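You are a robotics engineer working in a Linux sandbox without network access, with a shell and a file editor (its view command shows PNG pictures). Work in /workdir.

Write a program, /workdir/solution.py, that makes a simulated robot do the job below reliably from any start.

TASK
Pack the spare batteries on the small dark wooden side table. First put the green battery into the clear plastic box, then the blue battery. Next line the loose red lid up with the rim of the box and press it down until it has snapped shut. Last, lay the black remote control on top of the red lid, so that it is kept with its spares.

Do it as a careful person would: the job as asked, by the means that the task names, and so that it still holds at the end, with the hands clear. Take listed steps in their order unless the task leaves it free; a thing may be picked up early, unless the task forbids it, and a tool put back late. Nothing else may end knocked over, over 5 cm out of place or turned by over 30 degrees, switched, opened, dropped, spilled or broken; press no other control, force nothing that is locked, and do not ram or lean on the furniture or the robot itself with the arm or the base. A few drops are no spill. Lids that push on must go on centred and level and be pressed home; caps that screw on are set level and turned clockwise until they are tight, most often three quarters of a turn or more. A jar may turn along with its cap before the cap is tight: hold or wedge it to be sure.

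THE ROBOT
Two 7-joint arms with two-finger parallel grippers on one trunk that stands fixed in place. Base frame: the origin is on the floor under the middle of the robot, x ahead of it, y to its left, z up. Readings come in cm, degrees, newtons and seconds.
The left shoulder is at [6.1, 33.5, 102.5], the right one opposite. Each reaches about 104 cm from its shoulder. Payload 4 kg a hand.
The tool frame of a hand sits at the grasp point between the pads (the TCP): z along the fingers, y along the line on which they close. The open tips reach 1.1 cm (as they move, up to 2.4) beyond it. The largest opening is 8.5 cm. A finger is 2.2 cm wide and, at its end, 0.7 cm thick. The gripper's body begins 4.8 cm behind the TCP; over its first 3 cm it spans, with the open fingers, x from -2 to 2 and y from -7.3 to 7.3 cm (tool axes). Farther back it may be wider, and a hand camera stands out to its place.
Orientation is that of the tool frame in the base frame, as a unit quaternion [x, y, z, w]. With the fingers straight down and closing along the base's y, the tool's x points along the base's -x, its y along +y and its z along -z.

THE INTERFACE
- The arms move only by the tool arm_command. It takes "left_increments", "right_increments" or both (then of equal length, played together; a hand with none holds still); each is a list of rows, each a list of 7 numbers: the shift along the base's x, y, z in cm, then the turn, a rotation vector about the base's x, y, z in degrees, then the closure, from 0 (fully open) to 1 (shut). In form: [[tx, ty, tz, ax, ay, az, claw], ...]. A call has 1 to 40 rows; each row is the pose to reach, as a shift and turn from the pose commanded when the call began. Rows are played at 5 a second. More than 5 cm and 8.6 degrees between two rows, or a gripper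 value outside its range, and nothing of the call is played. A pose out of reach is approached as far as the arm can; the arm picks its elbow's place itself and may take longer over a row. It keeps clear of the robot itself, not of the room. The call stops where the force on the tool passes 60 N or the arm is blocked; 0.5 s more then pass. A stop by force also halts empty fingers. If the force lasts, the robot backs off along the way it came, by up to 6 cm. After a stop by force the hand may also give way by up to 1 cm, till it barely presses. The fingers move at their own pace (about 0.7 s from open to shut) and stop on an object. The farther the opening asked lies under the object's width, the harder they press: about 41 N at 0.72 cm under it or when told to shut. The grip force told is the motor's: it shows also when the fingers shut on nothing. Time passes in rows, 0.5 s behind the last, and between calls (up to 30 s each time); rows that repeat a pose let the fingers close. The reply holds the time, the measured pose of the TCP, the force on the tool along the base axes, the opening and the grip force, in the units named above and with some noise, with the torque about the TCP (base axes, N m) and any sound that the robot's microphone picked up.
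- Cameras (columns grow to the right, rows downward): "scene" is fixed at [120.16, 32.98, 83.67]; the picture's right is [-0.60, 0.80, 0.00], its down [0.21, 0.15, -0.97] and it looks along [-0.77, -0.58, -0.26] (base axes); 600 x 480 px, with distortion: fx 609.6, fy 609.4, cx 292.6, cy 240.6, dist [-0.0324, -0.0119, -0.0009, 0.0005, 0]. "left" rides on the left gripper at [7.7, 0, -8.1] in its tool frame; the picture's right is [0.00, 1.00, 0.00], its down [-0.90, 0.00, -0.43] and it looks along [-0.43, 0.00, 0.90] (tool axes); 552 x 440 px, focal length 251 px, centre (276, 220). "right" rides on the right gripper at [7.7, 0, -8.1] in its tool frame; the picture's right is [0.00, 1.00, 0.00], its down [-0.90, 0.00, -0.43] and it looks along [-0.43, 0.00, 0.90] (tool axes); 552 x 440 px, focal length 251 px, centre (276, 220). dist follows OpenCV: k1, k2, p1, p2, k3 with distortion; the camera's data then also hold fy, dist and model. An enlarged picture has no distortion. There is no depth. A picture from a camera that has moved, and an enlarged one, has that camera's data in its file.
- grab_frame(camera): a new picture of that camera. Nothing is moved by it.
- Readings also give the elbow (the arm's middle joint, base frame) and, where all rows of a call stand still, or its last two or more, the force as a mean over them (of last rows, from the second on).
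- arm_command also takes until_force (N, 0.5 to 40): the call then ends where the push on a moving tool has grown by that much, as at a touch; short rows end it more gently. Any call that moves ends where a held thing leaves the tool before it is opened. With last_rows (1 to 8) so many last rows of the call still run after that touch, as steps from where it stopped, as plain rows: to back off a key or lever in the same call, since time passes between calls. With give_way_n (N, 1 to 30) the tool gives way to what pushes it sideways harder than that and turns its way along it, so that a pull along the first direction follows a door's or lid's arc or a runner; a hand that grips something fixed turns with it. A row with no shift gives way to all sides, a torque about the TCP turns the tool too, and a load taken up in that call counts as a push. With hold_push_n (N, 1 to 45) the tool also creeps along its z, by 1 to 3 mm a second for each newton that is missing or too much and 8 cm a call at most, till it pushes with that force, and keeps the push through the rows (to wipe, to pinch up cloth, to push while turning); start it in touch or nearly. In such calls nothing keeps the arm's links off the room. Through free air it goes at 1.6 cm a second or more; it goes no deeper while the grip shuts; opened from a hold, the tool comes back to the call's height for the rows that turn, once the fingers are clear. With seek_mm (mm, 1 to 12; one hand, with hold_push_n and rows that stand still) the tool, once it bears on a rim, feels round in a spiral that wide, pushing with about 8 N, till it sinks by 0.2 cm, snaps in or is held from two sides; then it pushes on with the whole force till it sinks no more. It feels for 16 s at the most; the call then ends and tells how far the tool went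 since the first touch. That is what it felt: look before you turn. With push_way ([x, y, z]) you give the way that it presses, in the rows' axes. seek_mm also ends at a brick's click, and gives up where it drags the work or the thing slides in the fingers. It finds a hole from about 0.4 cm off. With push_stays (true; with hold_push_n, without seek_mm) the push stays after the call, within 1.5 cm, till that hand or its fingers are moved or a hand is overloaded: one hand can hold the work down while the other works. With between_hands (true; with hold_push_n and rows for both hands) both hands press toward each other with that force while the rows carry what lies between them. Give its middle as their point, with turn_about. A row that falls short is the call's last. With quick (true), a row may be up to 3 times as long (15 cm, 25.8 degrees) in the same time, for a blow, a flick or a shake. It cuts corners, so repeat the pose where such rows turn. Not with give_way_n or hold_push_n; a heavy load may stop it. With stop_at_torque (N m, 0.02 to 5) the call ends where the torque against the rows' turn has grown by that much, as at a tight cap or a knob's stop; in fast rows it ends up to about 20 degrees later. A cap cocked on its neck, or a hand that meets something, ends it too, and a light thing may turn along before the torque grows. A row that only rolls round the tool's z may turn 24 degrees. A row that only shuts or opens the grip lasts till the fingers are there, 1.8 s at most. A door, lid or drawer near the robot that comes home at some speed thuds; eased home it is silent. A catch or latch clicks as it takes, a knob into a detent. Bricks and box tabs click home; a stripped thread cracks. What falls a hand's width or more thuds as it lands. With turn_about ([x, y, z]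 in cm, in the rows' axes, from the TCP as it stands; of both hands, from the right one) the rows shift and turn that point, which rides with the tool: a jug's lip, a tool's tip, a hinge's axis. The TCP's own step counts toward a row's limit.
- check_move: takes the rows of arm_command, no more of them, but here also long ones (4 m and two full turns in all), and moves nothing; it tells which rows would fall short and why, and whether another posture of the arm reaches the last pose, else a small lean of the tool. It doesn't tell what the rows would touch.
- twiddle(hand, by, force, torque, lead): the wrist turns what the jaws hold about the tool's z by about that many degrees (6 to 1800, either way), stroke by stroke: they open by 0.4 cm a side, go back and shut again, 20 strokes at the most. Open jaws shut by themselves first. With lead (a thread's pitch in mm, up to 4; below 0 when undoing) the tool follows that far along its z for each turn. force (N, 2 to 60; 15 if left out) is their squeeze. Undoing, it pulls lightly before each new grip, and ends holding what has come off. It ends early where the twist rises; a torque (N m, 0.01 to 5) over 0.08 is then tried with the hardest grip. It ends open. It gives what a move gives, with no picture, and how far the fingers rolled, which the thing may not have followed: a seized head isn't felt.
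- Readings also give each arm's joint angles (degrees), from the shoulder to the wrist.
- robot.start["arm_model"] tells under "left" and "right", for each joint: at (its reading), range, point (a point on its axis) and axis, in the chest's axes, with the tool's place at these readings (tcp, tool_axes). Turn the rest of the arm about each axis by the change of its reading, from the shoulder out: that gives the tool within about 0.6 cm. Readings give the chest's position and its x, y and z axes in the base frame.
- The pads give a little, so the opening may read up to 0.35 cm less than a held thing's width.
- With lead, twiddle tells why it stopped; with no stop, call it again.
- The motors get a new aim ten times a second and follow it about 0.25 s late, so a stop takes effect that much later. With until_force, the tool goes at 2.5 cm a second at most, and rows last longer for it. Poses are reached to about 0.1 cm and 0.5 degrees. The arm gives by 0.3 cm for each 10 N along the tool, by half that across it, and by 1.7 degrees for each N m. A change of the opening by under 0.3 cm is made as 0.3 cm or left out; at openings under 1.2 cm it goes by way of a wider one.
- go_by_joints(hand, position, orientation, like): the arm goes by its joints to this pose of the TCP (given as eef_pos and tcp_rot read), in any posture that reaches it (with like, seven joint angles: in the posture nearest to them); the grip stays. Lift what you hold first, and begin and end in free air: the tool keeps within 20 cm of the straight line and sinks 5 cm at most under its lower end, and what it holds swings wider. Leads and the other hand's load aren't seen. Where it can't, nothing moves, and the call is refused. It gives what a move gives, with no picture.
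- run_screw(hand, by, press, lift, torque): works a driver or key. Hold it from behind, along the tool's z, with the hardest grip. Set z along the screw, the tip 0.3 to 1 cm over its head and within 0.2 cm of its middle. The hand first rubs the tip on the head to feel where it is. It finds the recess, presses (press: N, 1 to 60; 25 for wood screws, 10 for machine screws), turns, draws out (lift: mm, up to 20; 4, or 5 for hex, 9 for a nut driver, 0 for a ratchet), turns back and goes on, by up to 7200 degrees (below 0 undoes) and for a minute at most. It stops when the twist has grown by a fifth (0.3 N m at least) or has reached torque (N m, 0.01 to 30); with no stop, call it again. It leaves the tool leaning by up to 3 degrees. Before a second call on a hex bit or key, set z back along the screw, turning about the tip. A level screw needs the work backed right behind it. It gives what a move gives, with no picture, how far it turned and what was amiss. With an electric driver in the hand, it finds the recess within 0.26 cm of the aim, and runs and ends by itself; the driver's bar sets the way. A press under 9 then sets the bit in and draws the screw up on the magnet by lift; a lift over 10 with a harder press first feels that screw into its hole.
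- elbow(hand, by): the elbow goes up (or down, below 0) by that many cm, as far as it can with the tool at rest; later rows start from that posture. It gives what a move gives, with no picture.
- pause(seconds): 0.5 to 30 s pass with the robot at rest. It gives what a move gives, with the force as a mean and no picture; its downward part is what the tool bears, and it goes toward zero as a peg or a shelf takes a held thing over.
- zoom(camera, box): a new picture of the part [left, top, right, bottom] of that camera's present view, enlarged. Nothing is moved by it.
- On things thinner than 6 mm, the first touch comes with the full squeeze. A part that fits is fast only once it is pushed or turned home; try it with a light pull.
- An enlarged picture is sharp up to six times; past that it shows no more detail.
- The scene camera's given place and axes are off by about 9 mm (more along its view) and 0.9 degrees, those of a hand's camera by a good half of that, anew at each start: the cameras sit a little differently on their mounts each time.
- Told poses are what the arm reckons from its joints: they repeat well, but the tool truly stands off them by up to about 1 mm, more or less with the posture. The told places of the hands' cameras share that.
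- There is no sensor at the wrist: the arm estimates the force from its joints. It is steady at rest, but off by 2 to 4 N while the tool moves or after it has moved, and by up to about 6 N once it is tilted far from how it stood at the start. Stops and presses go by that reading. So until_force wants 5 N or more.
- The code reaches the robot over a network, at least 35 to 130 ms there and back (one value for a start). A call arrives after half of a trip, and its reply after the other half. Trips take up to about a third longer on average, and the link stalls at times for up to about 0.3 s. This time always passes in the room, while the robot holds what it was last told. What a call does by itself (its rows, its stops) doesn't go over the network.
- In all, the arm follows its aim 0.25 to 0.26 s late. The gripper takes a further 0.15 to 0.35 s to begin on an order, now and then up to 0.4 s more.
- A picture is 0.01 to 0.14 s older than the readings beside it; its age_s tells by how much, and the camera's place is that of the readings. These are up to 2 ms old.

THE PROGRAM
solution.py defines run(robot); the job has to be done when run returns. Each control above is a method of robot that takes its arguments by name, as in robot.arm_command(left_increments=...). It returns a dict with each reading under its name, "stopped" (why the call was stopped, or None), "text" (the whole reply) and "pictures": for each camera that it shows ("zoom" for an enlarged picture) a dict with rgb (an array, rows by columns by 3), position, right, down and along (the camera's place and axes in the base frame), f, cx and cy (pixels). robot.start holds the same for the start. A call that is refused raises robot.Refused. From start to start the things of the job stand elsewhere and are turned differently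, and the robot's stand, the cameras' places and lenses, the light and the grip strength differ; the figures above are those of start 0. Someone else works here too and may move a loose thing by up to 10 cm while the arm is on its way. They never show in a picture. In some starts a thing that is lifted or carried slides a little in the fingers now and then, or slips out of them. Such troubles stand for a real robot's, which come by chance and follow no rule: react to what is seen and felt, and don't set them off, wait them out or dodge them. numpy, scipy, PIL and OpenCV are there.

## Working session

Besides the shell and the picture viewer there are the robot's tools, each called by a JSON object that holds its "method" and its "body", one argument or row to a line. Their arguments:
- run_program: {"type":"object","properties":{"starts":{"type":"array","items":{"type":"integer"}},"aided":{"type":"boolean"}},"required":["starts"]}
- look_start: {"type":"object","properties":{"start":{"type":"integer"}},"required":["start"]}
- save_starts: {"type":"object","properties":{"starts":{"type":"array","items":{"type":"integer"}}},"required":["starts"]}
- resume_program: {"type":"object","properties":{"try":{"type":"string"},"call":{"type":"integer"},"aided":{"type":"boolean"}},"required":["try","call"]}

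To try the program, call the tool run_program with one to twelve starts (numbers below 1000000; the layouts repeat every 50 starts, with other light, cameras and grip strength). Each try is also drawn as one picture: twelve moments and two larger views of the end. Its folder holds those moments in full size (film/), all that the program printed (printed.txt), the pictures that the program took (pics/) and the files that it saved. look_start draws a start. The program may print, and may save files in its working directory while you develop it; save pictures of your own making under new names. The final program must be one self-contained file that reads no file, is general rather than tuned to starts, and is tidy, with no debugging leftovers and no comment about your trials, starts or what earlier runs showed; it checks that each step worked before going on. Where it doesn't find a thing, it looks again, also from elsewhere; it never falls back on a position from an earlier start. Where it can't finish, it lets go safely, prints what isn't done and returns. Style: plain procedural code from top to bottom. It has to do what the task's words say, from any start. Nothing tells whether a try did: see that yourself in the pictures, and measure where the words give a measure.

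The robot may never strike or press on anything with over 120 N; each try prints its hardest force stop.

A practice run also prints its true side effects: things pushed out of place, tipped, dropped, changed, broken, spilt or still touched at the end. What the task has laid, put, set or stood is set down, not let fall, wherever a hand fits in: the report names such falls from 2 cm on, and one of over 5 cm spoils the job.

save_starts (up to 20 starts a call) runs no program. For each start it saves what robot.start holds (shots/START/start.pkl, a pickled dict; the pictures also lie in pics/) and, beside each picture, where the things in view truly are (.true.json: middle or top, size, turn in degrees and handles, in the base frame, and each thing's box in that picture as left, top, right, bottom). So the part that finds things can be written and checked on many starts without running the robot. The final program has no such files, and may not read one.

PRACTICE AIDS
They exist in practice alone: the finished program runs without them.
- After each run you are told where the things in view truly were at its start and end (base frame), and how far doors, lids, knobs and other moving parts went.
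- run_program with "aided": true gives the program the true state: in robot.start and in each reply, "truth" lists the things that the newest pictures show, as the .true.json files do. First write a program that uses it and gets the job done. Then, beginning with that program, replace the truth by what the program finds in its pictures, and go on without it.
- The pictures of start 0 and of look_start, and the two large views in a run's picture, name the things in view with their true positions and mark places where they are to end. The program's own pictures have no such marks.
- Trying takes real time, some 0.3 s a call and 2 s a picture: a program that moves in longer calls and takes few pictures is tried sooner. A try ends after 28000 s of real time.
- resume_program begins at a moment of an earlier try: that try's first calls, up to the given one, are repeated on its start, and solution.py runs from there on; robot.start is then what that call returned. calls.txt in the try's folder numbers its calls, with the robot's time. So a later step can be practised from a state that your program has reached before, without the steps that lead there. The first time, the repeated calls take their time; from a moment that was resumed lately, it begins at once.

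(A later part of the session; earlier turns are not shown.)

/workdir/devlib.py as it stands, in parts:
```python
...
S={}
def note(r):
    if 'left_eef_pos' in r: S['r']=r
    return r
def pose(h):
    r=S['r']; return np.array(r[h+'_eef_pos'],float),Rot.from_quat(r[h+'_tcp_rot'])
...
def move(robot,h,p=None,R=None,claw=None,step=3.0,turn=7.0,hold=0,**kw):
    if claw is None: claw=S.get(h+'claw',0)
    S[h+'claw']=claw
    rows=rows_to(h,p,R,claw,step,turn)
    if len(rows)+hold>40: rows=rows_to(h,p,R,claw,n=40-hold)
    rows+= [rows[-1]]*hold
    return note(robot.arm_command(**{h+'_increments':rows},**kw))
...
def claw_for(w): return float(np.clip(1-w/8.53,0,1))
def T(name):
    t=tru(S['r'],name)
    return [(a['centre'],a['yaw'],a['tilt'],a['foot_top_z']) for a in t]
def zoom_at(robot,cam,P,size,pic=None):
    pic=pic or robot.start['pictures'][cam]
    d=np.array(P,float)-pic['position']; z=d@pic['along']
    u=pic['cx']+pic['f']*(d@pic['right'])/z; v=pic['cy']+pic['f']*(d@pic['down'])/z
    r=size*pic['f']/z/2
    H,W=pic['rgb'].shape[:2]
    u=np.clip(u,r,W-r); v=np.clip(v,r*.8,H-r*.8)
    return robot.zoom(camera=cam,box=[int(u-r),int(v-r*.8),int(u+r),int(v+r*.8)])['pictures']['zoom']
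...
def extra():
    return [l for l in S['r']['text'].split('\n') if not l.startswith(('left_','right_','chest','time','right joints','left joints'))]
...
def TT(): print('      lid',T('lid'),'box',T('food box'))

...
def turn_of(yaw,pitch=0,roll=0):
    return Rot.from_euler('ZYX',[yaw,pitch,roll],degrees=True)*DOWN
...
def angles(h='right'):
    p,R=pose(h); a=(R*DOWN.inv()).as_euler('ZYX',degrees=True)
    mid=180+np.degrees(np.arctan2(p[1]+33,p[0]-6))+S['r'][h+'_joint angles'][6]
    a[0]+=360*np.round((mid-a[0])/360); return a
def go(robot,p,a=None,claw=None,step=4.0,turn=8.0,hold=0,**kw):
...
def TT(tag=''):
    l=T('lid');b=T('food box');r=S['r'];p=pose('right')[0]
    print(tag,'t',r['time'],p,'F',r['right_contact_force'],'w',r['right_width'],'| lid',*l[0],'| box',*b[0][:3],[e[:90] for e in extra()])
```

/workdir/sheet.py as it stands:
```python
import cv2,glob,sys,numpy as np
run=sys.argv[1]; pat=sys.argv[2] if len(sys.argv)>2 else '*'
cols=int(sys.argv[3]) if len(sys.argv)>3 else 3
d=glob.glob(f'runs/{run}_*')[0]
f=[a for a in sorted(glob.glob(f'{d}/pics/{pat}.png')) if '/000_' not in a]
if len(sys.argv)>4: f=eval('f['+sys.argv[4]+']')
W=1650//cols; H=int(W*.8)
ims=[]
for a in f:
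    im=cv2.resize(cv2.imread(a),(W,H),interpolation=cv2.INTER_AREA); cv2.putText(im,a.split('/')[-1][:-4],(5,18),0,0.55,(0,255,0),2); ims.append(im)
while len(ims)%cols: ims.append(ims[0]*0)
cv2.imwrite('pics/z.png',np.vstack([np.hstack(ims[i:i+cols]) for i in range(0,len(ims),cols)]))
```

{"method": "run_program", "body": {
  "starts": [0,20,24],
  "aided": true
}}

```text
start 0: the program ran to its end; ended at 138 s after 82 calls; force stops 0; side effects: none; picture: runs/010_start0/film.png
truly, at the start (base frame, cm): rechargeable battery middle [73.6, 0.4, 47.7], turned 5.0 degrees; food box middle [78.6, -19.6, 50.0], turned 82.0 degrees; rechargeable battery middle [69.2, -18.4, 47.7], turned -13.0 degrees; disc player remote middle [56.5, 4.0, 47.9], turned -111.0 degrees; lid middle [58.4, -15.0, 48.8], turned -90.0 degrees; disc player remote play button middle [60.8, 3.5, 49.0], slid to -0.0 (shut 0.0, open 0.2); disc player remote stop button middle [60.0, 1.4, 49.0], slid to -0.0 (shut 0.0, open 0.2); disc player remote eject button middle [63.1, 2.6, 49.0], slid to -0.0 (shut 0.0, open 0.2); coaster middle [80.9, 2.0, 47.2], turned -90.0 degrees; grey cushion middle [22.1, -48.0, 52.3]
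truly, at the end (base frame, cm): rechargeable battery middle [73.6, 0.4, 47.7], turned 5.0 degrees; food box middle [78.6, -19.6, 50.0], turned 82.0 degrees; rechargeable battery middle [69.2, -18.4, 47.7], turned -13.0 degrees; disc player remote middle [56.5, 4.0, 47.9], turned -111.0 degrees; lid middle [64.0, -13.8, 49.0], turned -78.0 degrees; disc player remote stop button middle [60.0, 1.4, 49.0], slid to -0.0 (shut 0.0, open 0.2); disc player remote eject button middle [63.1, 2.6, 49.0], slid to -0.0 (shut 0.0, open 0.2); disc player remote play button middle [60.8, 3.5, 49.0], slid to -0.0 (shut 0.0, open 0.2); coaster middle [80.9, 2.0, 47.2], turned -90.0 degrees
truly, parts that move: disc player remote play button slides from 0 (shut) to 2 (open) mm: -0 at the start, -0 to -0 on the way, -0 at the end; disc player remote stop button slides from 0 (shut) to 2 (open) mm: -0 at the start, -0 to -0 on the way, -0 at the end; disc player remote eject button slides from 0 (shut) to 2 (open) mm: -0 at the start, -0 to -0 on the way, -0 at the end

start 20: the program ran to its end; ended at 136 s after 82 calls; force stops 0; side effects: none; picture: runs/010_start20/film.png
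truly, at the start (base frame, cm): rechargeable battery middle [78.3, 4.0, 47.7], turned 0.0 degrees; food box middle [80.4, -18.3, 50.0], turned 109.0 degrees; rechargeable battery middle [74.8, -3.0, 47.7], turned -90.0 degrees; disc player remote middle [66.8, 3.0, 47.9], turned -90.0 degrees; lid middle [63.3, -15.0, 48.8], turned -90.0 degrees; disc player remote play button middle [71.0, 4.1, 49.0], slid to -0.0 (shut 0.0, open 0.2); grey cushion middle [27.1, -48.0, 52.3]; disc player remote stop button middle [71.0, 1.9, 49.0], slid to -0.0 (shut 0.0, open 0.2); disc player remote eject button middle [73.4, 4.1, 49.0], slid to -0.0 (shut 0.0, open 0.2)
truly, at the end (base frame, cm): rechargeable battery middle [78.3, 4.0, 47.7], turned 0.0 degrees; food box middle [80.4, -18.3, 50.0], turned 109.0 degrees; rechargeable battery middle [74.8, -3.0, 47.7], turned -90.0 degrees; disc player remote middle [66.8, 3.0, 47.9], turned -90.0 degrees; lid middle [67.9, -16.2, 48.8], turned -97.0 degrees; disc player remote stop button middle [71.0, 1.9, 49.0], slid to -0.0 (shut 0.0, open 0.2); disc player remote play button middle [71.0, 4.1, 49.0], slid to -0.0 (shut 0.0, open 0.2); disc player remote eject button middle [73.4, 4.1, 49.0], slid to -0.0 (shut 0.0, open 0.2); coaster middle [85.8, 2.0, 47.2], turned -90.0 degrees
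truly, parts that move: disc player remote play button slides from 0 (shut) to 2 (open) mm: -0 at the start, -0 to -0 on the way, -0 at the end; disc player remote stop button slides from 0 (shut) to 2 (open) mm: -0 at the start, -0 to -0 on the way, -0 at the end; disc player remote eject button slides from 0 (shut) to 2 (open) mm: -0 at the start, -0 to -0 on the way, -0 at the end

start 24: the program ran to its end; ended at 138 s after 83 calls; force stops 0; side effects: none; picture: runs/010_start24/film.png
truly, at the start (base frame, cm): rechargeable battery middle [66.3, 6.0, 47.7], turned 168.0 degrees; food box middle [79.0, -21.4, 50.0], turned -99.0 degrees; rechargeable battery middle [60.0, -13.0, 47.7], turned -87.0 degrees; disc player remote middle [54.5, 3.0, 47.9], turned -90.0 degrees; lid middle [51.0, -15.0, 48.8], turned -90.0 degrees; disc player remote eject button middle [61.1, 4.1, 49.0], slid to -0.0 (shut 0.0, open 0.2); disc player remote play button middle [58.7, 4.1, 49.0], slid to -0.0 (shut 0.0, open 0.2); disc player remote stop button middle [58.7, 1.9, 49.0], slid to -0.0 (shut 0.0, open 0.2); coaster middle [73.5, 2.0, 47.2], turned -90.0 degrees; grey cushion middle [22.1, -48.0, 52.3]
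truly, at the end (base frame, cm): rechargeable battery middle [66.3, 6.0, 47.7], turned 168.0 degrees; food box middle [79.0, -21.4, 50.0], turned -99.0 degrees; rechargeable battery middle [60.3, -13.0, 47.7], turned -87.0 degrees; disc player remote middle [54.5, 3.0, 47.9], turned -90.0 degrees; lid middle [56.3, -15.6, 49.0], turned -91.0 degrees; disc player remote stop button middle [58.7, 1.9, 49.0], slid to -0.0 (shut 0.0, open 0.2); disc player remote play button middle [58.7, 4.1, 49.0], slid to -0.0 (shut 0.0, open 0.2); disc player remote eject button middle [61.1, 4.1, 49.0], slid to -0.0 (shut 0.0, open 0.2); coaster middle [73.5, 2.0, 47.2], turned -90.0 degrees; grey cushion middle [22.1, -48.0, 52.3]
truly, parts that move: disc player remote eject button slides from 0 (shut) to 2 (open) mm: -0 at the start, -0 to -0 on the way, -0 at the end; disc player remote play button slides from 0 (shut) to 2 (open) mm: -0 at the start, -0 to -0 on the way, -0 at the end; disc player remote stop button slides from 0 (shut) to 2 (open) mm: -0 at the start, -0 to -0 on the way, -0 at the end
```

```bash
cd /workdir; tail -n 20 runs/010_*/res.txt
```

```text
==> runs/010_start0/res.txt <==
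side p0 r0 dz0.02 cl1.00 al0: z0.02 gf41.1 w 1.21 1.21 1.21 z 50.3 50.3 tilt 1 1 [49.4, 51.2]
side p0 r0 dz0.15 cl1.00 al0: z-0.03 gf40.4 w 1.21 0.0 0.0 z 48.8 48.8 tilt 0 0 [48.0, 49.7]
side p0 r0 dz0.02 cl0.89 al0: z0.02 gf18.6 w 1.21 1.21 1.21 z 50.3 50.3 tilt 0 0 [49.4, 51.2]
end p0 r0 dz0.0 cl1.00 al0: z0.05 gf40.7 w 1.21 1.21 1.21 z 50.3 50.2 tilt 0 0 [49.3, 51.2]
side p0 r0 dz0.02 cl1.00 al4: z0.00 gf32.5 w 0.0 0.0 0.0 z 48.8 48.8 tilt 0 0 [48.0, 49.7]
side p6 r0 dz0.0 cl1.00 al0: z0.02 gf40.9 w 1.21 1.21 1.21 z 50.4 50.4 tilt 2 2 [49.4, 51.5]
side p0 r4 dz0.0 cl1.00 al0: z0.03 gf40.9 w 1.21 1.21 1.21 z 50.2 50.3 tilt 1 1 [49.3, 51.2]
side p0 r-4 dz0.0 cl1.00 al0: z-0.04 gf33.1 w 0.0 0.0 0.0 z 48.8 48.8 tilt 0 0 [48.0, 49.7]
end p6 r0 dz0 cl1.00 al0: z0.08 gf41.1 w 1.21 1.21 1.21 z 50.3 50.2 tilt 1 1 [49.3, 51.2]
side p0 r0 dz-0.1 cl1.00 al0: z-0.06 gf33.0 w 0.0 0.0 0.0 z 48.8 48.8 tilt 0 0 [48.0, 49.7]

==> runs/010_start20/res.txt <==
side p0 r0 dz0.02 cl1.00 al0: z-0.07 gf29.1 w 0.0 0.0 0.0 z 48.8 48.8 tilt 0 0 [48.0, 49.7]
side p0 r0 dz0.15 cl1.00 al0: z-0.01 gf35.8 w 1.21 1.21 1.21 z 50.4 50.3 tilt 0 1 [49.4, 51.2]
side p0 r0 dz0.02 cl0.89 al0: z0.04 gf16.4 w 1.21 1.21 1.21 z 50.3 50.3 tilt 2 2 [49.3, 51.4]
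end p0 r0 dz0.0 cl1.00 al0: z0.09 gf35.6 w 1.21 1.21 1.21 z 50.3 50.2 tilt 0 0 [49.3, 51.1]
side p0 r0 dz0.02 cl1.00 al4: z0.05 gf36.1 w 1.21 1.21 1.21 z 50.2 50.2 tilt 0 0 [49.4, 51.1]
side p6 r0 dz0.0 cl1.00 al0: z0.02 gf36.1 w 1.21 1.21 1.21 z 50.3 50.4 tilt 2 2 [49.4, 51.4]
side p0 r4 dz0.0 cl1.00 al0: z0.06 gf35.8 w 1.21 1.21 1.21 z 50.3 50.3 tilt 1 1 [49.3, 51.2]
side p0 r-4 dz0.0 cl1.00 al0: z0.00 gf28.8 w 0.0 0.0 0.0 z 48.8 48.8 tilt 0 0 [48.0, 49.7]
end p6 r0 dz0 cl1.00 al0: z0.10 gf35.9 w 1.21 1.21 1.21 z 50.1 50.1 tilt 0 0 [49.2, 51.0]
side p0 r0 dz-0.1 cl1.00 al0: z-0.09 gf27.4 w 0.0 0.0 0.0 z 48.8 48.8 tilt 0 0 [48.0, 49.7]

==> runs/010_start24/res.txt <==
side p0 r0 dz0.02 cl1.00 al0: z0.06 gf25.7 w 1.2 1.2 1.2 z 50.3 50.0 tilt 1 3 [48.9, 51.1]
side p0 r0 dz0.15 cl1.00 al0: z0.06 gf20.6 w 0.0 0.0 0.0 z 48.8 48.8 tilt 0 0 [48.0, 49.7]
side p0 r0 dz0.02 cl0.89 al0: z0.02 gf15.4 w 1.2 1.2 1.2 z 50.3 50.3 tilt 0 0 [49.4, 51.1]
end p0 r0 dz0.0 cl1.00 al0: z0.05 gf25.8 w 1.2 1.2 1.2 z 50.3 50.2 tilt 1 1 [49.3, 51.1]
side p0 r0 dz0.02 cl1.00 al4: z0.03 gf26.0 w 1.2 1.2 1.2 z 50.3 50.3 tilt 0 0 [49.4, 51.2]
side p6 r0 dz0.0 cl1.00 al0: z0.02 gf26.0 w 1.2 1.2 1.2 z 50.3 50.3 tilt 1 1 [49.3, 51.2]
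side p0 r4 dz0.0 cl1.00 al0: z0.01 gf25.8 w 1.2 1.2 1.2 z 50.3 50.4 tilt 0 0 [49.5, 51.2]
side p0 r-4 dz0.0 cl1.00 al0: z-0.05 gf20.2 w 0.0 0.0 0.0 z 48.8 48.8 tilt 0 0 [48.0, 49.7]
end p6 r0 dz0 cl1.00 al0: z0.09 gf26.4 w 1.2 1.2 1.2 z 50.3 49.8 tilt 3 4 [48.3, 51.3]
side p0 r0 dz-0.1 cl1.00 al0: z-0.03 gf20.3 w 0.0 0.0 0.0 z 49.0 49.0 tilt 3 3 [47.9, 50.1]
```

```bash
cd /workdir; cat > exp.py <<'E'
def run(robot):
    note(robot.start); h='right'; out=[]
    move(robot,'left',[38,30,93],step=5)
    # kind,pitch,roll,dz,width asked,inward
    V=[('in',0,0,-0.05,6.8,0),('in',0,0,-0.05,8.5,0),('side',0,0,0.07,0.9,0.25),('side',0,4,0.03,0.9,0.25),('side',0,2,0.05,0,0.25),('side',0,4,0.12,0.9,0.25),('side',0,7,0.03,0.9,0.25),('end',0,0,-0.05,0.9,0)]
    first=True
    for var,pi,ro,dz,wa,inw in V:
        c,ly=T('lid')[0][:2]; L=np.array(c)*[1,1,0]; d=(ly%180)-90; cl=claw_for(wa)
        off={'side':[-4.3+inw,0,0],'end':[0,7.9,0],'in':[0,0,0]}[var]; op=claw_for(5.2 if var=='in' else 2.4)
        a=[(180 if var=='end' else 270)+d,pi,ro]
        R=turn_of(*a); tip=R.apply([0,0,2.05 if var=='in' else 2.4])
        low=1.1*np.sin(np.radians(pi))-0.6*np.sin(np.radians(ro))
        g=L+Rot.from_euler('z',d,degrees=True).apply(off)+[0,0,49.30+dz+low]-tip
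        if first: go(robot,g+[0,0,15],a,op); first=False
        go(robot,g+[0,0,1.2],a,op)
        go(robot,g,a,step=0.6)
        if var=='in':
            go(robot,g+[0,0,-0.15],a,claw=claw_for(5.8)); go(robot,g+[0,0,-0.2],a,claw=cl,hold=2)
            zoom_at(robot,'scene',L+[0,0,51],20)
        else: go(robot,g,a,claw=cl)
        z0=pose(h)[0][2]-g[2]; w0=S['r']['right_width']; gf=S['r']['right_finger_force']
        go(robot,g+[0,0,1.5],a,step=0.5); l1=T('lid')[0]; w1=S['r']['right_width']
        rows=[[x,y,0,0,0,0,cl] for x,y in [(1,1),(-1,-1),(1,-1),(-1,1),(0,0)]]+[[0,0,0,0,0,0,cl]]*15
        note(robot.arm_command(right_increments=rows)); l2=T('lid')[0]; w2=S['r']['right_width']
        out.append(f'{var} p{pi} r{ro} dz{dz} wa{wa} in{inw}: z{z0:.2f} gf{gf} w {w0} {w1} {w2} z {l1[0][2]} {l2[0][2]} tilt {l1[2]} {l2[2]} {l2[3]}')
        go(robot,g+[0,0,0.2],a,step=0.7); go(robot,g+[0,0,0.2],a,claw=op); go(robot,g+[0,0,1.5],a)
    open('res.txt','w').write('\n'.join(out)+'\n')
E
cat devlib.py exp.py > solution.py
```

```text
(no output)
```

{"method": "run_program", "body": {
  "starts": [0,20,24,3],
  "aided": true
}}

```text
start 0: the program ran to its end; ended at 110 s after 70 calls; force stops 0; side effects: none; picture: runs/011_start0/film.png
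truly, at the start (base frame, cm): rechargeable battery middle [73.6, 0.4, 47.7], turned 5.0 degrees; food box middle [78.6, -19.6, 50.0], turned 82.0 degrees; rechargeable battery middle [69.2, -18.4, 47.7], turned -13.0 degrees; disc player remote middle [56.5, 4.0, 47.9], turned -111.0 degrees; lid middle [58.4, -15.0, 48.8], turned -90.0 degrees; disc player remote play button middle [60.8, 3.5, 49.0], slid to -0.0 (shut 0.0, open 0.2); disc player remote stop button middle [60.0, 1.4, 49.0], slid to -0.0 (shut 0.0, open 0.2); disc player remote eject button middle [63.1, 2.6, 49.0], slid to -0.0 (shut 0.0, open 0.2); coaster middle [80.9, 2.0, 47.2], turned -90.0 degrees; grey cushion middle [22.1, -48.0, 52.3]
truly, at the end (base frame, cm): rechargeable battery middle [73.6, 0.4, 47.7], turned 5.0 degrees; food box middle [78.6, -19.6, 50.0], turned 82.0 degrees; rechargeable battery middle [69.2, -18.4, 47.7], turned -13.0 degrees; disc player remote middle [56.5, 4.0, 47.9], turned -111.0 degrees; lid middle [59.4, -14.9, 48.8], turned -89.0 degrees; disc player remote stop button middle [60.0, 1.4, 49.0], slid to -0.0 (shut 0.0, open 0.2); disc player remote eject button middle [63.1, 2.6, 49.0], slid to -0.0 (shut 0.0, open 0.2); disc player remote play button middle [60.8, 3.5, 49.0], slid to -0.0 (shut 0.0, open 0.2); coaster middle [80.9, 2.0, 47.2], turned -90.0 degrees
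truly, parts that move: disc player remote play button slides from 0 (shut) to 2 (open) mm: -0 at the start, -0 to -0 on the way, -0 at the end; disc player remote stop button slides from 0 (shut) to 2 (open) mm: -0 at the start, -0 to -0 on the way, -0 at the end; disc player remote eject button slides from 0 (shut) to 2 (open) mm: -0 at the start, -0 to -0 on the way, -0 at the end

start 20: the program ran to its end; ended at 108 s after 70 calls; force stops 0; side effects: none; picture: runs/011_start20/film.png
truly, at the start (base frame, cm): rechargeable battery middle [78.3, 4.0, 47.7], turned 0.0 degrees; food box middle [80.4, -18.3, 50.0], turned 109.0 degrees; rechargeable battery middle [74.8, -3.0, 47.7], turned -90.0 degrees; disc player remote middle [66.8, 3.0, 47.9], turned -90.0 degrees; lid middle [63.3, -15.0, 48.8], turned -90.0 degrees; disc player remote play button middle [71.0, 4.1, 49.0], slid to -0.0 (shut 0.0, open 0.2); grey cushion middle [27.1, -48.0, 52.3]; disc player remote stop button middle [71.0, 1.9, 49.0], slid to -0.0 (shut 0.0, open 0.2); disc player remote eject button middle [73.4, 4.1, 49.0], slid to -0.0 (shut 0.0, open 0.2)
truly, at the end (base frame, cm): rechargeable battery middle [78.3, 4.0, 47.7], turned 0.0 degrees; food box middle [80.4, -18.3, 50.0], turned 109.0 degrees; rechargeable battery middle [74.8, -3.0, 47.7], turned -90.0 degrees; disc player remote middle [66.8, 3.0, 47.9], turned -90.0 degrees; lid middle [63.7, -14.8, 48.8], turned -90.0 degrees; disc player remote stop button middle [71.0, 1.9, 49.0], slid to -0.0 (shut 0.0, open 0.2); disc player remote play button middle [71.0, 4.1, 49.0], slid to -0.0 (shut 0.0, open 0.2); disc player remote eject button middle [73.4, 4.1, 49.0], slid to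 -0.0 (shut 0.0, open 0.2); coaster middle [85.8, 2.0, 47.2], turned -90.0 degrees
truly, parts that move: disc player remote play button slides from 0 (shut) to 2 (open) mm: -0 at the start, -0 to -0 on the way, -0 at the end; disc player remote stop button slides from 0 (shut) to 2 (open) mm: -0 at the start, -0 to -0 on the way, -0 at the end; disc player remote eject button slides from 0 (shut) to 2 (open) mm: -0 at the start, -0 to -0 on the way, -0 at the end

start 24: the program ran to its end; ended at 111 s after 71 calls; force stops 0; side effects: none; picture: runs/011_start24/film.png
truly, at the start (base frame, cm): rechargeable battery middle [66.3, 6.0, 47.7], turned 168.0 degrees; food box middle [79.0, -21.4, 50.0], turned -99.0 degrees; rechargeable battery middle [60.0, -13.0, 47.7], turned -87.0 degrees; disc player remote middle [54.5, 3.0, 47.9], turned -90.0 degrees; lid middle [51.0, -15.0, 48.8], turned -90.0 degrees; disc player remote eject button middle [61.1, 4.1, 49.0], slid to -0.0 (shut 0.0, open 0.2); disc player remote play button middle [58.7, 4.1, 49.0], slid to -0.0 (shut 0.0, open 0.2); disc player remote stop button middle [58.7, 1.9, 49.0], slid to -0.0 (shut 0.0, open 0.2); coaster middle [73.5, 2.0, 47.2], turned -90.0 degrees; grey cushion middle [22.1, -48.0, 52.3]
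truly, at the end (base frame, cm): rechargeable battery middle [66.3, 6.0, 47.7], turned 168.0 degrees; food box middle [79.0, -21.4, 50.0], turned -99.0 degrees; rechargeable battery middle [60.0, -13.0, 47.7], turned -87.0 degrees; disc player remote middle [54.5, 3.0, 47.9], turned -90.0 degrees; lid middle [51.8, -15.0, 48.8], turned -90.0 degrees; disc player remote stop button middle [58.7, 1.9, 49.0], slid to -0.0 (shut 0.0, open 0.2); disc player remote play button middle [58.7, 4.1, 49.0], slid to -0.0 (shut 0.0, open 0.2); disc player remote eject button middle [61.1, 4.1, 49.0], slid to -0.0 (shut 0.0, open 0.2); coaster middle [73.5, 2.0, 47.2], turned -90.0 degrees
truly, parts that move: disc player remote eject button slides from 0 (shut) to 2 (open) mm: -0 at the start, -0 to -0 on the way, -0 at the end; disc player remote play button slides from 0 (shut) to 2 (open) mm: -0 at the start, -0 to -0 on the way, -0 at the end; disc player remote stop button slides from 0 (shut) to 2 (open) mm: -0 at the start, -0 to -0 on the way, -0 at the end

start 3: the program ran to its end; ended at 110 s after 70 calls; force stops 0; side effects: none; picture: runs/011_start3/film.png
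truly, at the start (base frame, cm): rechargeable battery middle [78.3, 4.0, 47.7], turned 0.0 degrees; food box middle [79.0, -19.8, 50.0], turned -148.0 degrees; rechargeable battery middle [72.4, -5.5, 47.7], turned 55.0 degrees; disc player remote middle [66.8, 3.0, 47.9], turned -90.0 degrees; lid middle [63.3, -15.0, 48.8], turned -90.0 degrees; disc player remote play button middle [71.0, 4.1, 49.0], slid to -0.0 (shut 0.0, open 0.2); disc player remote eject button middle [73.4, 4.1, 49.0], slid to -0.0 (shut 0.0, open 0.2); disc player remote stop button middle [71.0, 1.9, 49.0], slid to -0.0 (shut 0.0, open 0.2); grey cushion middle [27.1, -48.0, 52.3]
truly, at the end (base frame, cm): rechargeable battery middle [78.3, 4.0, 47.7], turned 0.0 degrees; food box middle [79.0, -19.8, 50.0], turned -148.0 degrees; rechargeable battery middle [72.4, -5.5, 47.7], turned 55.0 degrees; disc player remote middle [66.8, 3.0, 47.9], turned -90.0 degrees; lid middle [64.5, -15.2, 48.8], turned -89.0 degrees; disc player remote stop button middle [71.0, 1.9, 49.0], slid to -0.0 (shut 0.0, open 0.2); disc player remote play button middle [71.0, 4.1, 49.0], slid to -0.0 (shut 0.0, open 0.2); disc player remote eject button middle [73.4, 4.1, 49.0], slid to -0.0 (shut 0.0, open 0.2); coaster middle [85.8, 2.0, 47.2], turned -90.0 degrees
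truly, parts that move: disc player remote play button slides from 0 (shut) to 2 (open) mm: -0 at the start, -0 to -0 on the way, -0 at the end; disc player remote eject button slides from 0 (shut) to 2 (open) mm: -0 at the start, -0 to -0 on the way, -0 at the end; disc player remote stop button slides from 0 (shut) to 2 (open) mm: -0 at the start, -0 to -0 on the way, -0 at the end
```

```bash
cd /workdir; tail -n 20 runs/011_*/res.txt; ls -la --time-style=full-iso runs/011_*/res.txt;  python3 sheet.py 011 '*zoom' 3
```

```text
==> runs/011_start0/res.txt <==
in p0 r0 dz-0.05 wa6.8 in0: z-0.35 gf0.0 w 6.88 6.88 6.88 z 50.8 50.8 tilt 0 0 [49.9, 51.6]
in p0 r0 dz-0.05 wa8.5 in0: z-0.30 gf0.1 w 8.71 8.71 8.71 z 51.5 51.5 tilt 0 0 [50.7, 52.4]
side p0 r0 dz0.07 wa0.9 in0.25: z0.06 gf17.4 w 1.21 1.21 1.21 z 50.3 50.3 tilt 0 0 [49.4, 51.1]
side p0 r4 dz0.03 wa0.9 in0.25: z0.10 gf17.6 w 1.21 1.21 1.21 z 50.2 50.2 tilt 1 1 [49.2, 51.1]
side p0 r2 dz0.05 wa0 in0.25: z0.07 gf41.0 w 1.21 1.21 1.21 z 50.2 50.3 tilt 0 0 [49.4, 51.2]
side p0 r4 dz0.12 wa0.9 in0.25: z0.01 gf18.4 w 1.21 1.21 1.21 z 50.3 50.3 tilt 0 0 [49.5, 51.2]
side p0 r7 dz0.03 wa0.9 in0.25: z-0.02 gf19.0 w 1.24 0.78 0.78 z 48.8 48.8 tilt 0 0 [48.0, 49.7]
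end p0 r0 dz-0.05 wa0.9 in0: z0.09 gf17.0 w 1.21 1.21 1.21 z 50.1 50.1 tilt 0 0 [49.2, 51.0]

==> runs/011_start20/res.txt <==
in p0 r0 dz-0.05 wa6.8 in0: z-0.21 gf0.1 w 6.45 6.4 6.4 z 50.3 50.3 tilt 0 0 [49.4, 51.2]
in p0 r0 dz-0.05 wa8.5 in0: z-0.42 gf0.0 w 8.76 8.76 8.76 z 51.6 51.5 tilt 0 0 [50.6, 52.4]
side p0 r0 dz0.07 wa0.9 in0.25: z0.04 gf15.9 w 1.21 1.21 1.21 z 50.3 50.3 tilt 1 1 [49.4, 51.3]
side p0 r4 dz0.03 wa0.9 in0.25: z0.02 gf16.3 w 1.21 1.21 1.21 z 50.3 50.3 tilt 0 0 [49.5, 51.2]
side p0 r2 dz0.05 wa0 in0.25: z0.04 gf36.0 w 1.21 1.21 1.21 z 50.2 50.3 tilt 1 1 [49.3, 51.2]
side p0 r4 dz0.12 wa0.9 in0.25: z0.01 gf15.9 w 1.21 1.21 1.21 z 50.4 50.3 tilt 0 0 [49.5, 51.2]
side p0 r7 dz0.03 wa0.9 in0.25: z0.00 gf16.5 w 1.23 1.23 1.23 z 50.4 50.3 tilt 0 0 [49.4, 51.2]
end p0 r0 dz-0.05 wa0.9 in0: z0.14 gf16.4 w 1.21 1.21 1.21 z 50.1 50.0 tilt 0 0 [49.1, 50.9]

==> runs/011_start24/res.txt <==
in p0 r0 dz-0.05 wa6.8 in0: z-0.31 gf0.1 w 6.92 6.92 6.92 z 50.7 50.7 tilt 0 0 [49.9, 51.6]
in p0 r0 dz-0.05 wa8.5 in0: z-0.31 gf0.0 w 8.76 8.76 8.76 z 51.6 51.5 tilt 0 0 [50.6, 52.4]
side p0 r0 dz0.07 wa0.9 in0.25: z-0.01 gf16.4 w 1.2 1.2 1.2 z 50.4 50.4 tilt 0 0 [49.5, 51.2]
side p0 r4 dz0.03 wa0.9 in0.25: z-0.01 gf16.3 w 1.2 1.2 1.2 z 50.4 50.3 tilt 0 0 [49.5, 51.2]
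side p0 r2 dz0.05 wa0 in0.25: z0.07 gf26.2 w 1.2 1.2 1.2 z 50.2 50.2 tilt 1 1 [49.2, 51.1]
side p0 r4 dz0.12 wa0.9 in0.25: z-0.06 gf15.5 w 1.2 1.2 1.2 z 50.4 50.4 tilt 0 0 [49.5, 51.3]
side p0 r7 dz0.03 wa0.9 in0.25: z-0.02 gf18.9 w 1.23 1.23 1.23 z 50.4 50.4 tilt 0 0 [49.5, 51.3]
end p0 r0 dz-0.05 wa0.9 in0: z0.08 gf15.8 w 1.2 1.2 1.2 z 50.2 50.2 tilt 1 0 [49.3, 51.1]

==> runs/011_start3/res.txt <==
in p0 r0 dz-0.05 wa6.8 in0: z-0.39 gf0.1 w 7.0 6.89 6.89 z 50.7 50.6 tilt 0 0 [49.8, 51.5]
in p0 r0 dz-0.05 wa8.5 in0: z-0.38 gf0.1 w 8.8 8.8 8.8 z 51.6 51.6 tilt 0 0 [50.7, 52.5]
side p0 r0 dz0.07 wa0.9 in0.25: z-0.01 gf19.1 w 1.21 1.21 1.21 z 50.4 50.3 tilt 0 0 [49.5, 51.2]
side p0 r4 dz0.03 wa0.9 in0.25: z0.04 gf19.8 w 1.21 1.21 1.21 z 50.3 50.3 tilt 0 0 [49.4, 51.2]
side p0 r2 dz0.05 wa0 in0.25: z-0.01 gf24.2 w 1.21 1.21 1.21 z 50.4 50.4 tilt 1 1 [49.5, 51.4]
side p0 r4 dz0.12 wa0.9 in0.25: z-0.03 gf19.6 w 1.21 1.21 1.21 z 50.4 50.3 tilt 0 0 [49.5, 51.2]
side p0 r7 dz0.03 wa0.9 in0.25: z0.06 gf19.4 w 1.21 1.21 1.21 z 50.4 50.3 tilt 1 1 [49.4, 51.3]
end p0 r0 dz-0.05 wa0.9 in0: z0.13 gf15.6 w 1.21 1.21 1.21 z 50.1 50.0 tilt 0 0 [49.2, 50.9]
-rw-r--r-- 1 agent agent 756 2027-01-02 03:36:21.559374285 +0000 runs/011_start0/res.txt
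-rw-r--r-- 1 agent agent 753 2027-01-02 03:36:23.910576636 +0000 runs/011_start20/res.txt
-rw-r--r-- 1 agent agent 744 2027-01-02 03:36:20.141405370 +0000 runs/011_start24/res.txt
-rw-r--r-- 1 agent agent 754 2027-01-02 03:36:23.031716668 +0000 runs/011_start3/res.txt
```

View /workdir/pics/z.png

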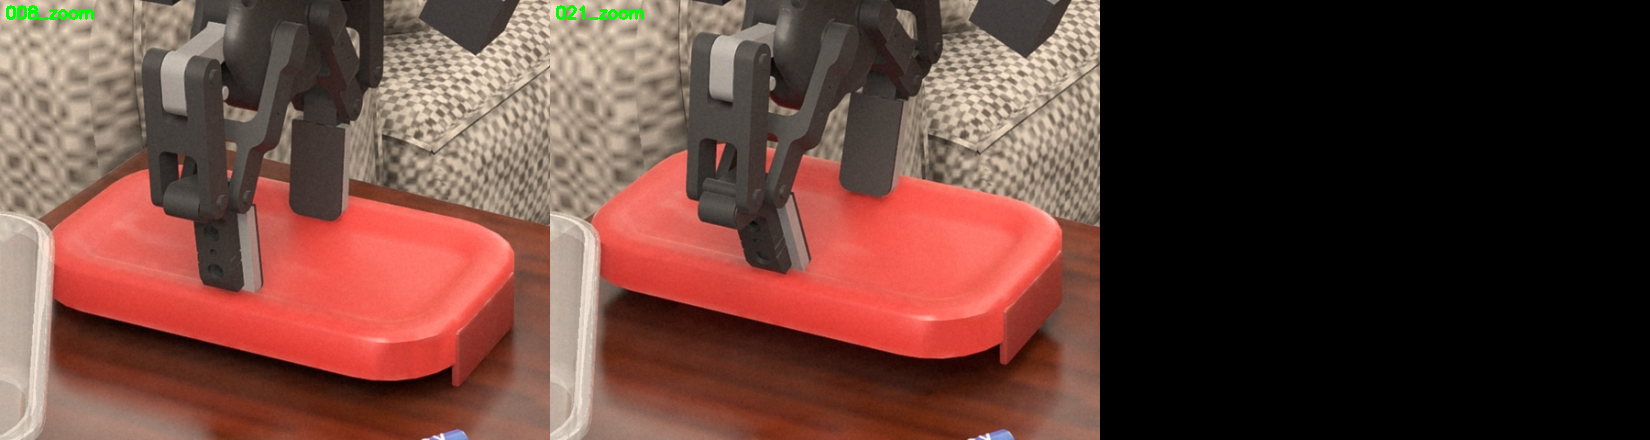

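```bash
cd /workdir; cat >> devlib.py <<'E'
def exact(robot,p,a,n=2):
    for i in range(n):
        if i and np.linalg.norm(pose('right')[0]-p)<0.04 and abs(angles()-a).max()<0.15: break
        go(robot,p,a,step=1.0)
E
cat > exp.py <<'E'
import sys
def run(robot):
    sys.stdout=open('res.txt','w')
    note(robot.start); h='right'
    L=np.array(T('lid')[0][0])*[1,1,0]; c=np.array(T('food box')[0][0])*[1,1,0]; by=T('food box')[0][1]
    move(robot,'left',[38,30,93],step=5)
    d=(by%180)-90; a=[270,0,0]
    g=L+[-4.05,0,51.78]
    go(robot,g+[0,0,15],a,claw_for(2.4)); go(robot,g+[0,0,1],a); exact(robot,g,a)
    go(robot,g,a,claw=claw_for(0.9)); TT('shut')
    go(robot,g+[0,0,7.5],a,step=2)
    Rz=Rot.from_euler('z',d,degrees=True); a2=np.array([a[0]+d,0,0])
    p=c+Rz.apply([-4.3,0,0])+[0,0,57.2]
    go(robot,p+[0,0,2],a2,step=2); exact(robot,p,a2,3); 
    e=c-np.array(T('lid')[0][0])*[1,1,0]; p=p+e; exact(robot,p,a2,3);TT('over')
    go(robot,p+[0,0,-0.9],a2,step=0.15,until_force=5); TT('down')
    if not S['r']['stopped']:
        for u in (Rz.apply([1,0,0]),Rz.apply([0,1,0])):
            q=p+[0,0,-0.9]; m=[]
            for seq in ([0.6,0.73,0.86,0.99,1.12],[0.3,0.17,0.04,-0.09,-0.22]):
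                o=[]
                for s in seq:
                    go(robot,q+s*u,a2,step=0.3); o.append([(np.array(T('lid')[0][0])-T('food box')[0][0])@u,(pose(h)[0]-T('food box')[0][0])@u])
                m.append(np.mean(o,0))
            print('clear',m[0].round(2),m[1].round(2),(m[0]-m[1]).round(2)); go(robot,q,a2,step=0.3)
        TT('after')
    else:
        r=note(robot.arm_command(right_increments=[[0,0,0,0,0,0,claw_for(0.9)]]*2,hold_push_n=8,seek_mm=5)); TT('seek'); print(extra())
    c=np.array(T('food box')[0][0])*[1,1,0]
    p=pose(h)[0]
    if int(by)==104:
        for i in range(6):
            go(robot,pose(h)[0]+[0,0,-0.4],step=0.2,hold=1); TT('presspinch')
            if S['r'][h+'_contact_force'][2]>35: break
        go(robot,p,a2)
    go(robot,p,a2,claw=claw_for(1.9)); TT('open')
    go(robot,p+[0,0,2])
    a3=[a2[0],0,15 if int(by)==-101 else 0]; c=c-turn_of(*a3).apply([0,0,2.4])*[1,1,0]
    go(robot,c+[0,0,57],a3,claw=1)
    go(robot,c+[0,0,55],step=0.15,until_force=6); TT('touch'); q=pose(h)[0]
    for i in range(7):
        note(robot.arm_command(right_increments=[[0,0,-0.12,0,0,0,1],[0,0,-0.25,0,0,0,1],[0,0,-0.25,0,0,0,1]])); TT('press')
        if S['r'][h+'_contact_force'][2]>48 or S['r']['stopped']: break
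    go(robot,c+[0,0,57]);
    go(robot,c+[0,0,55],step=0.15,until_force=6); TT('touch')
    go(robot,c+[0,0,60]); TT()
    zoom_at(robot,'scene',c+[0,0,53],24)
    sys.stdout.flush()
E
cat devlib.py exp.py > solution.py
```

```text
(no output)
```

{"method": "run_program", "body": {
  "starts": [27,15,2,4],
  "aided": true
}}

```text
start 27: the program ran to its end; ended at 62 s after 53 calls; force stops 0; side effects: none; picture: runs/012_start27/film.png
truly, at the start (base frame, cm): rechargeable battery middle [72.8, 6.4, 47.7], turned 169.0 degrees; food box middle [69.0, -19.2, 50.0], turned -90.0 degrees; rechargeable battery middle [62.6, -4.2, 47.7], turned 9.0 degrees; disc player remote middle [53.8, 0.1, 47.9], turned 162.0 degrees; lid middle [54.5, -19.2, 48.8], turned -90.0 degrees; disc player remote stop button middle [51.5, -3.6, 49.0], slid to -0.0 (shut 0.0, open 0.2); disc player remote play button middle [53.6, -4.2, 49.0], slid to -0.0 (shut 0.0, open 0.2); disc player remote eject button middle [52.9, -6.5, 49.0], slid to -0.0 (shut 0.0, open 0.2); grey cushion middle [22.1, -48.0, 52.3]; coaster middle [77.0, -2.2, 47.2], turned -90.0 degrees
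truly, at the end (base frame, cm): rechargeable battery middle [72.8, 6.4, 47.7], turned 169.0 degrees; food box middle [69.0, -19.1, 50.0], turned -90.0 degrees; rechargeable battery middle [62.6, -4.2, 47.7], turned 9.0 degrees; disc player remote middle [53.8, 0.1, 47.9], turned 162.0 degrees; lid middle [69.0, -19.1, 53.1], turned -90.0 degrees; coaster middle [77.0, -2.2, 47.2], turned -90.0 degrees; disc player remote eject button middle [52.9, -6.5, 49.0], slid to -0.0 (shut 0.0, open 0.2); disc player remote play button middle [53.6, -4.2, 49.0], slid to -0.0 (shut 0.0, open 0.2); disc player remote stop button middle [51.5, -3.6, 49.0], slid to -0.0 (shut 0.0, open 0.2)
truly, parts that move: disc player remote stop button slides from 0 (shut) to 2 (open) mm: -0 at the start, -0 to -0 on the way, -0 at the end; disc player remote play button slides from 0 (shut) to 2 (open) mm: -0 at the start, -0 to -0 on the way, -0 at the end; disc player remote eject button slides from 0 (shut) to 2 (open) mm: -0 at the start, -0 to -0 on the way, -0 at the end

start 15: the program ran to its end; ended at 63 s after 53 calls; force stops 0; side effects: none; picture: runs/012_start15/film.png
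truly, at the start (base frame, cm): rechargeable battery middle [73.1, 4.0, 47.7], turned 0.0 degrees; food box middle [72.0, -17.5, 50.0], turned 85.0 degrees; rechargeable battery middle [69.6, -3.0, 47.7], turned -90.0 degrees; disc player remote middle [61.6, 3.0, 47.9], turned -90.0 degrees; lid middle [58.1, -15.0, 48.8], turned -90.0 degrees; disc player remote play button middle [65.8, 4.1, 49.0], slid to -0.0 (shut 0.0, open 0.2); disc player remote eject button middle [68.2, 4.1, 49.0], slid to -0.0 (shut 0.0, open 0.2); disc player remote stop button middle [65.8, 1.9, 49.0], slid to -0.0 (shut 0.0, open 0.2); coaster middle [80.6, 2.0, 47.2], turned -90.0 degrees
truly, at the end (base frame, cm): rechargeable battery middle [73.1, 4.0, 47.7], turned 0.0 degrees; food box middle [71.8, -17.6, 50.0], turned 85.0 degrees; rechargeable battery middle [69.6, -3.0, 47.7], turned -90.0 degrees; disc player remote middle [61.6, 3.0, 47.9], turned -90.0 degrees; lid middle [71.8, -17.6, 52.9], turned -95.0 degrees; disc player remote stop button middle [65.8, 1.9, 49.0], slid to -0.0 (shut 0.0, open 0.2); disc player remote eject button middle [68.2, 4.1, 49.0], slid to -0.0 (shut 0.0, open 0.2); coaster middle [80.6, 2.0, 47.2], turned -90.0 degrees; disc player remote play button middle [65.8, 4.1, 49.0], slid to -0.0 (shut 0.0, open 0.2)
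truly, parts that move: disc player remote play button slides from 0 (shut) to 2 (open) mm: -0 at the start, -0 to -0 on the way, -0 at the end; disc player remote eject button slides from 0 (shut) to 2 (open) mm: -0 at the start, -0 to -0 on the way, -0 at the end; disc player remote stop button slides from 0 (shut) to 2 (open) mm: -0 at the start, -0 to -0 on the way, -0 at the end

start 2: the program ran to its end; ended at 73 s after 60 calls; force stops 0; side effects: none; picture: runs/012_start2/film.png
truly, at the start (base frame, cm): rechargeable battery middle [64.5, 1.4, 47.7], turned 0.0 degrees; food box middle [66.7, -20.0, 50.0], turned 104.0 degrees; rechargeable battery middle [61.0, -5.6, 47.7], turned -90.0 degrees; disc player remote middle [53.0, 0.4, 47.9], turned -90.0 degrees; lid middle [49.5, -17.6, 48.8], turned -90.0 degrees; disc player remote eject button middle [59.6, 1.5, 49.0], slid to -0.0 (shut 0.0, open 0.2); disc player remote play button middle [57.2, 1.5, 49.0], slid to -0.0 (shut 0.0, open 0.2); disc player remote stop button middle [57.2, -0.7, 49.0], slid to -0.0 (shut 0.0, open 0.2); coaster middle [72.0, -0.6, 47.2], turned -90.0 degrees; grey cushion middle [17.1, -53.0, 52.3]
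truly, at the end (base frame, cm): rechargeable battery middle [64.5, 1.4, 47.7], turned 0.0 degrees; food box middle [66.2, -20.1, 50.0], turned 104.0 degrees; rechargeable battery middle [61.0, -5.6, 47.7], turned -90.0 degrees; disc player remote middle [53.0, 0.4, 47.9], turned -90.0 degrees; lid middle [66.2, -20.1, 52.9], turned -76.0 degrees; coaster middle [72.0, -0.6, 47.2], turned -90.0 degrees; disc player remote stop button middle [57.2, -0.7, 49.0], slid to -0.0 (shut 0.0, open 0.2); disc player remote eject button middle [59.6, 1.5, 49.0], slid to -0.0 (shut 0.0, open 0.2); disc player remote play button middle [57.2, 1.5, 49.0], slid to -0.0 (shut 0.0, open 0.2)
truly, parts that move: disc player remote eject button slides from 0 (shut) to 2 (open) mm: -0 at the start, -0 to -0 on the way, -0 at the end; disc player remote play button slides from 0 (shut) to 2 (open) mm: -0 at the start, -0 to -0 on the way, -0 at the end; disc player remote stop button slides from 0 (shut) to 2 (open) mm: -0 at the start, -0 to -0 on the way, -0 at the end

start 4: the program ran to its end; ended at 56 s after 52 calls; force stops 0; side effects: none; picture: runs/012_start4/film.png
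truly, at the start (base frame, cm): rechargeable battery middle [65.9, 5.8, 47.7], turned -54.0 degrees; food box middle [70.4, -15.5, 50.0], turned -101.0 degrees; rechargeable battery middle [56.3, -2.6, 47.7], turned 60.0 degrees; disc player remote middle [51.3, 5.1, 47.9], turned -97.0 degrees; lid middle [52.7, -15.0, 48.8], turned -90.0 degrees; disc player remote play button middle [55.6, 5.7, 49.0], slid to -0.0 (shut 0.0, open 0.2); disc player remote eject button middle [58.0, 5.4, 49.0], slid to -0.0 (shut 0.0, open 0.2); disc player remote stop button middle [55.3, 3.5, 49.0], slid to -0.0 (shut 0.0, open 0.2); coaster middle [75.2, 2.0, 47.2], turned -90.0 degrees
truly, at the end (base frame, cm): rechargeable battery middle [65.9, 5.8, 47.7], turned -54.0 degrees; food box middle [70.4, -15.5, 50.0], turned -101.0 degrees; rechargeable battery middle [56.3, -2.6, 47.7], turned 60.0 degrees; disc player remote middle [51.3, 5.1, 47.9], turned -97.0 degrees; lid middle [70.4, -15.5, 53.1], turned -101.0 degrees; coaster middle [75.2, 2.0, 47.2], turned -90.0 degrees; disc player remote stop button middle [55.3, 3.5, 49.0], slid to -0.0 (shut 0.0, open 0.2); disc player remote eject button middle [58.0, 5.4, 49.0], slid to -0.0 (shut 0.0, open 0.2); disc player remote play button middle [55.6, 5.7, 49.0], slid to -0.0 (shut 0.0, open 0.2)
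truly, parts that move: disc player remote play button slides from 0 (shut) to 2 (open) mm: -0 at the start, -0 to -0 on the way, -0 at the end; disc player remote eject button slides from 0 (shut) to 2 (open) mm: -0 at the start, -0 to -0 on the way, -0 at the end; disc player remote stop button slides from 0 (shut) to 2 (open) mm: -0 at the start, -0 to -0 on the way, -0 at the end
```

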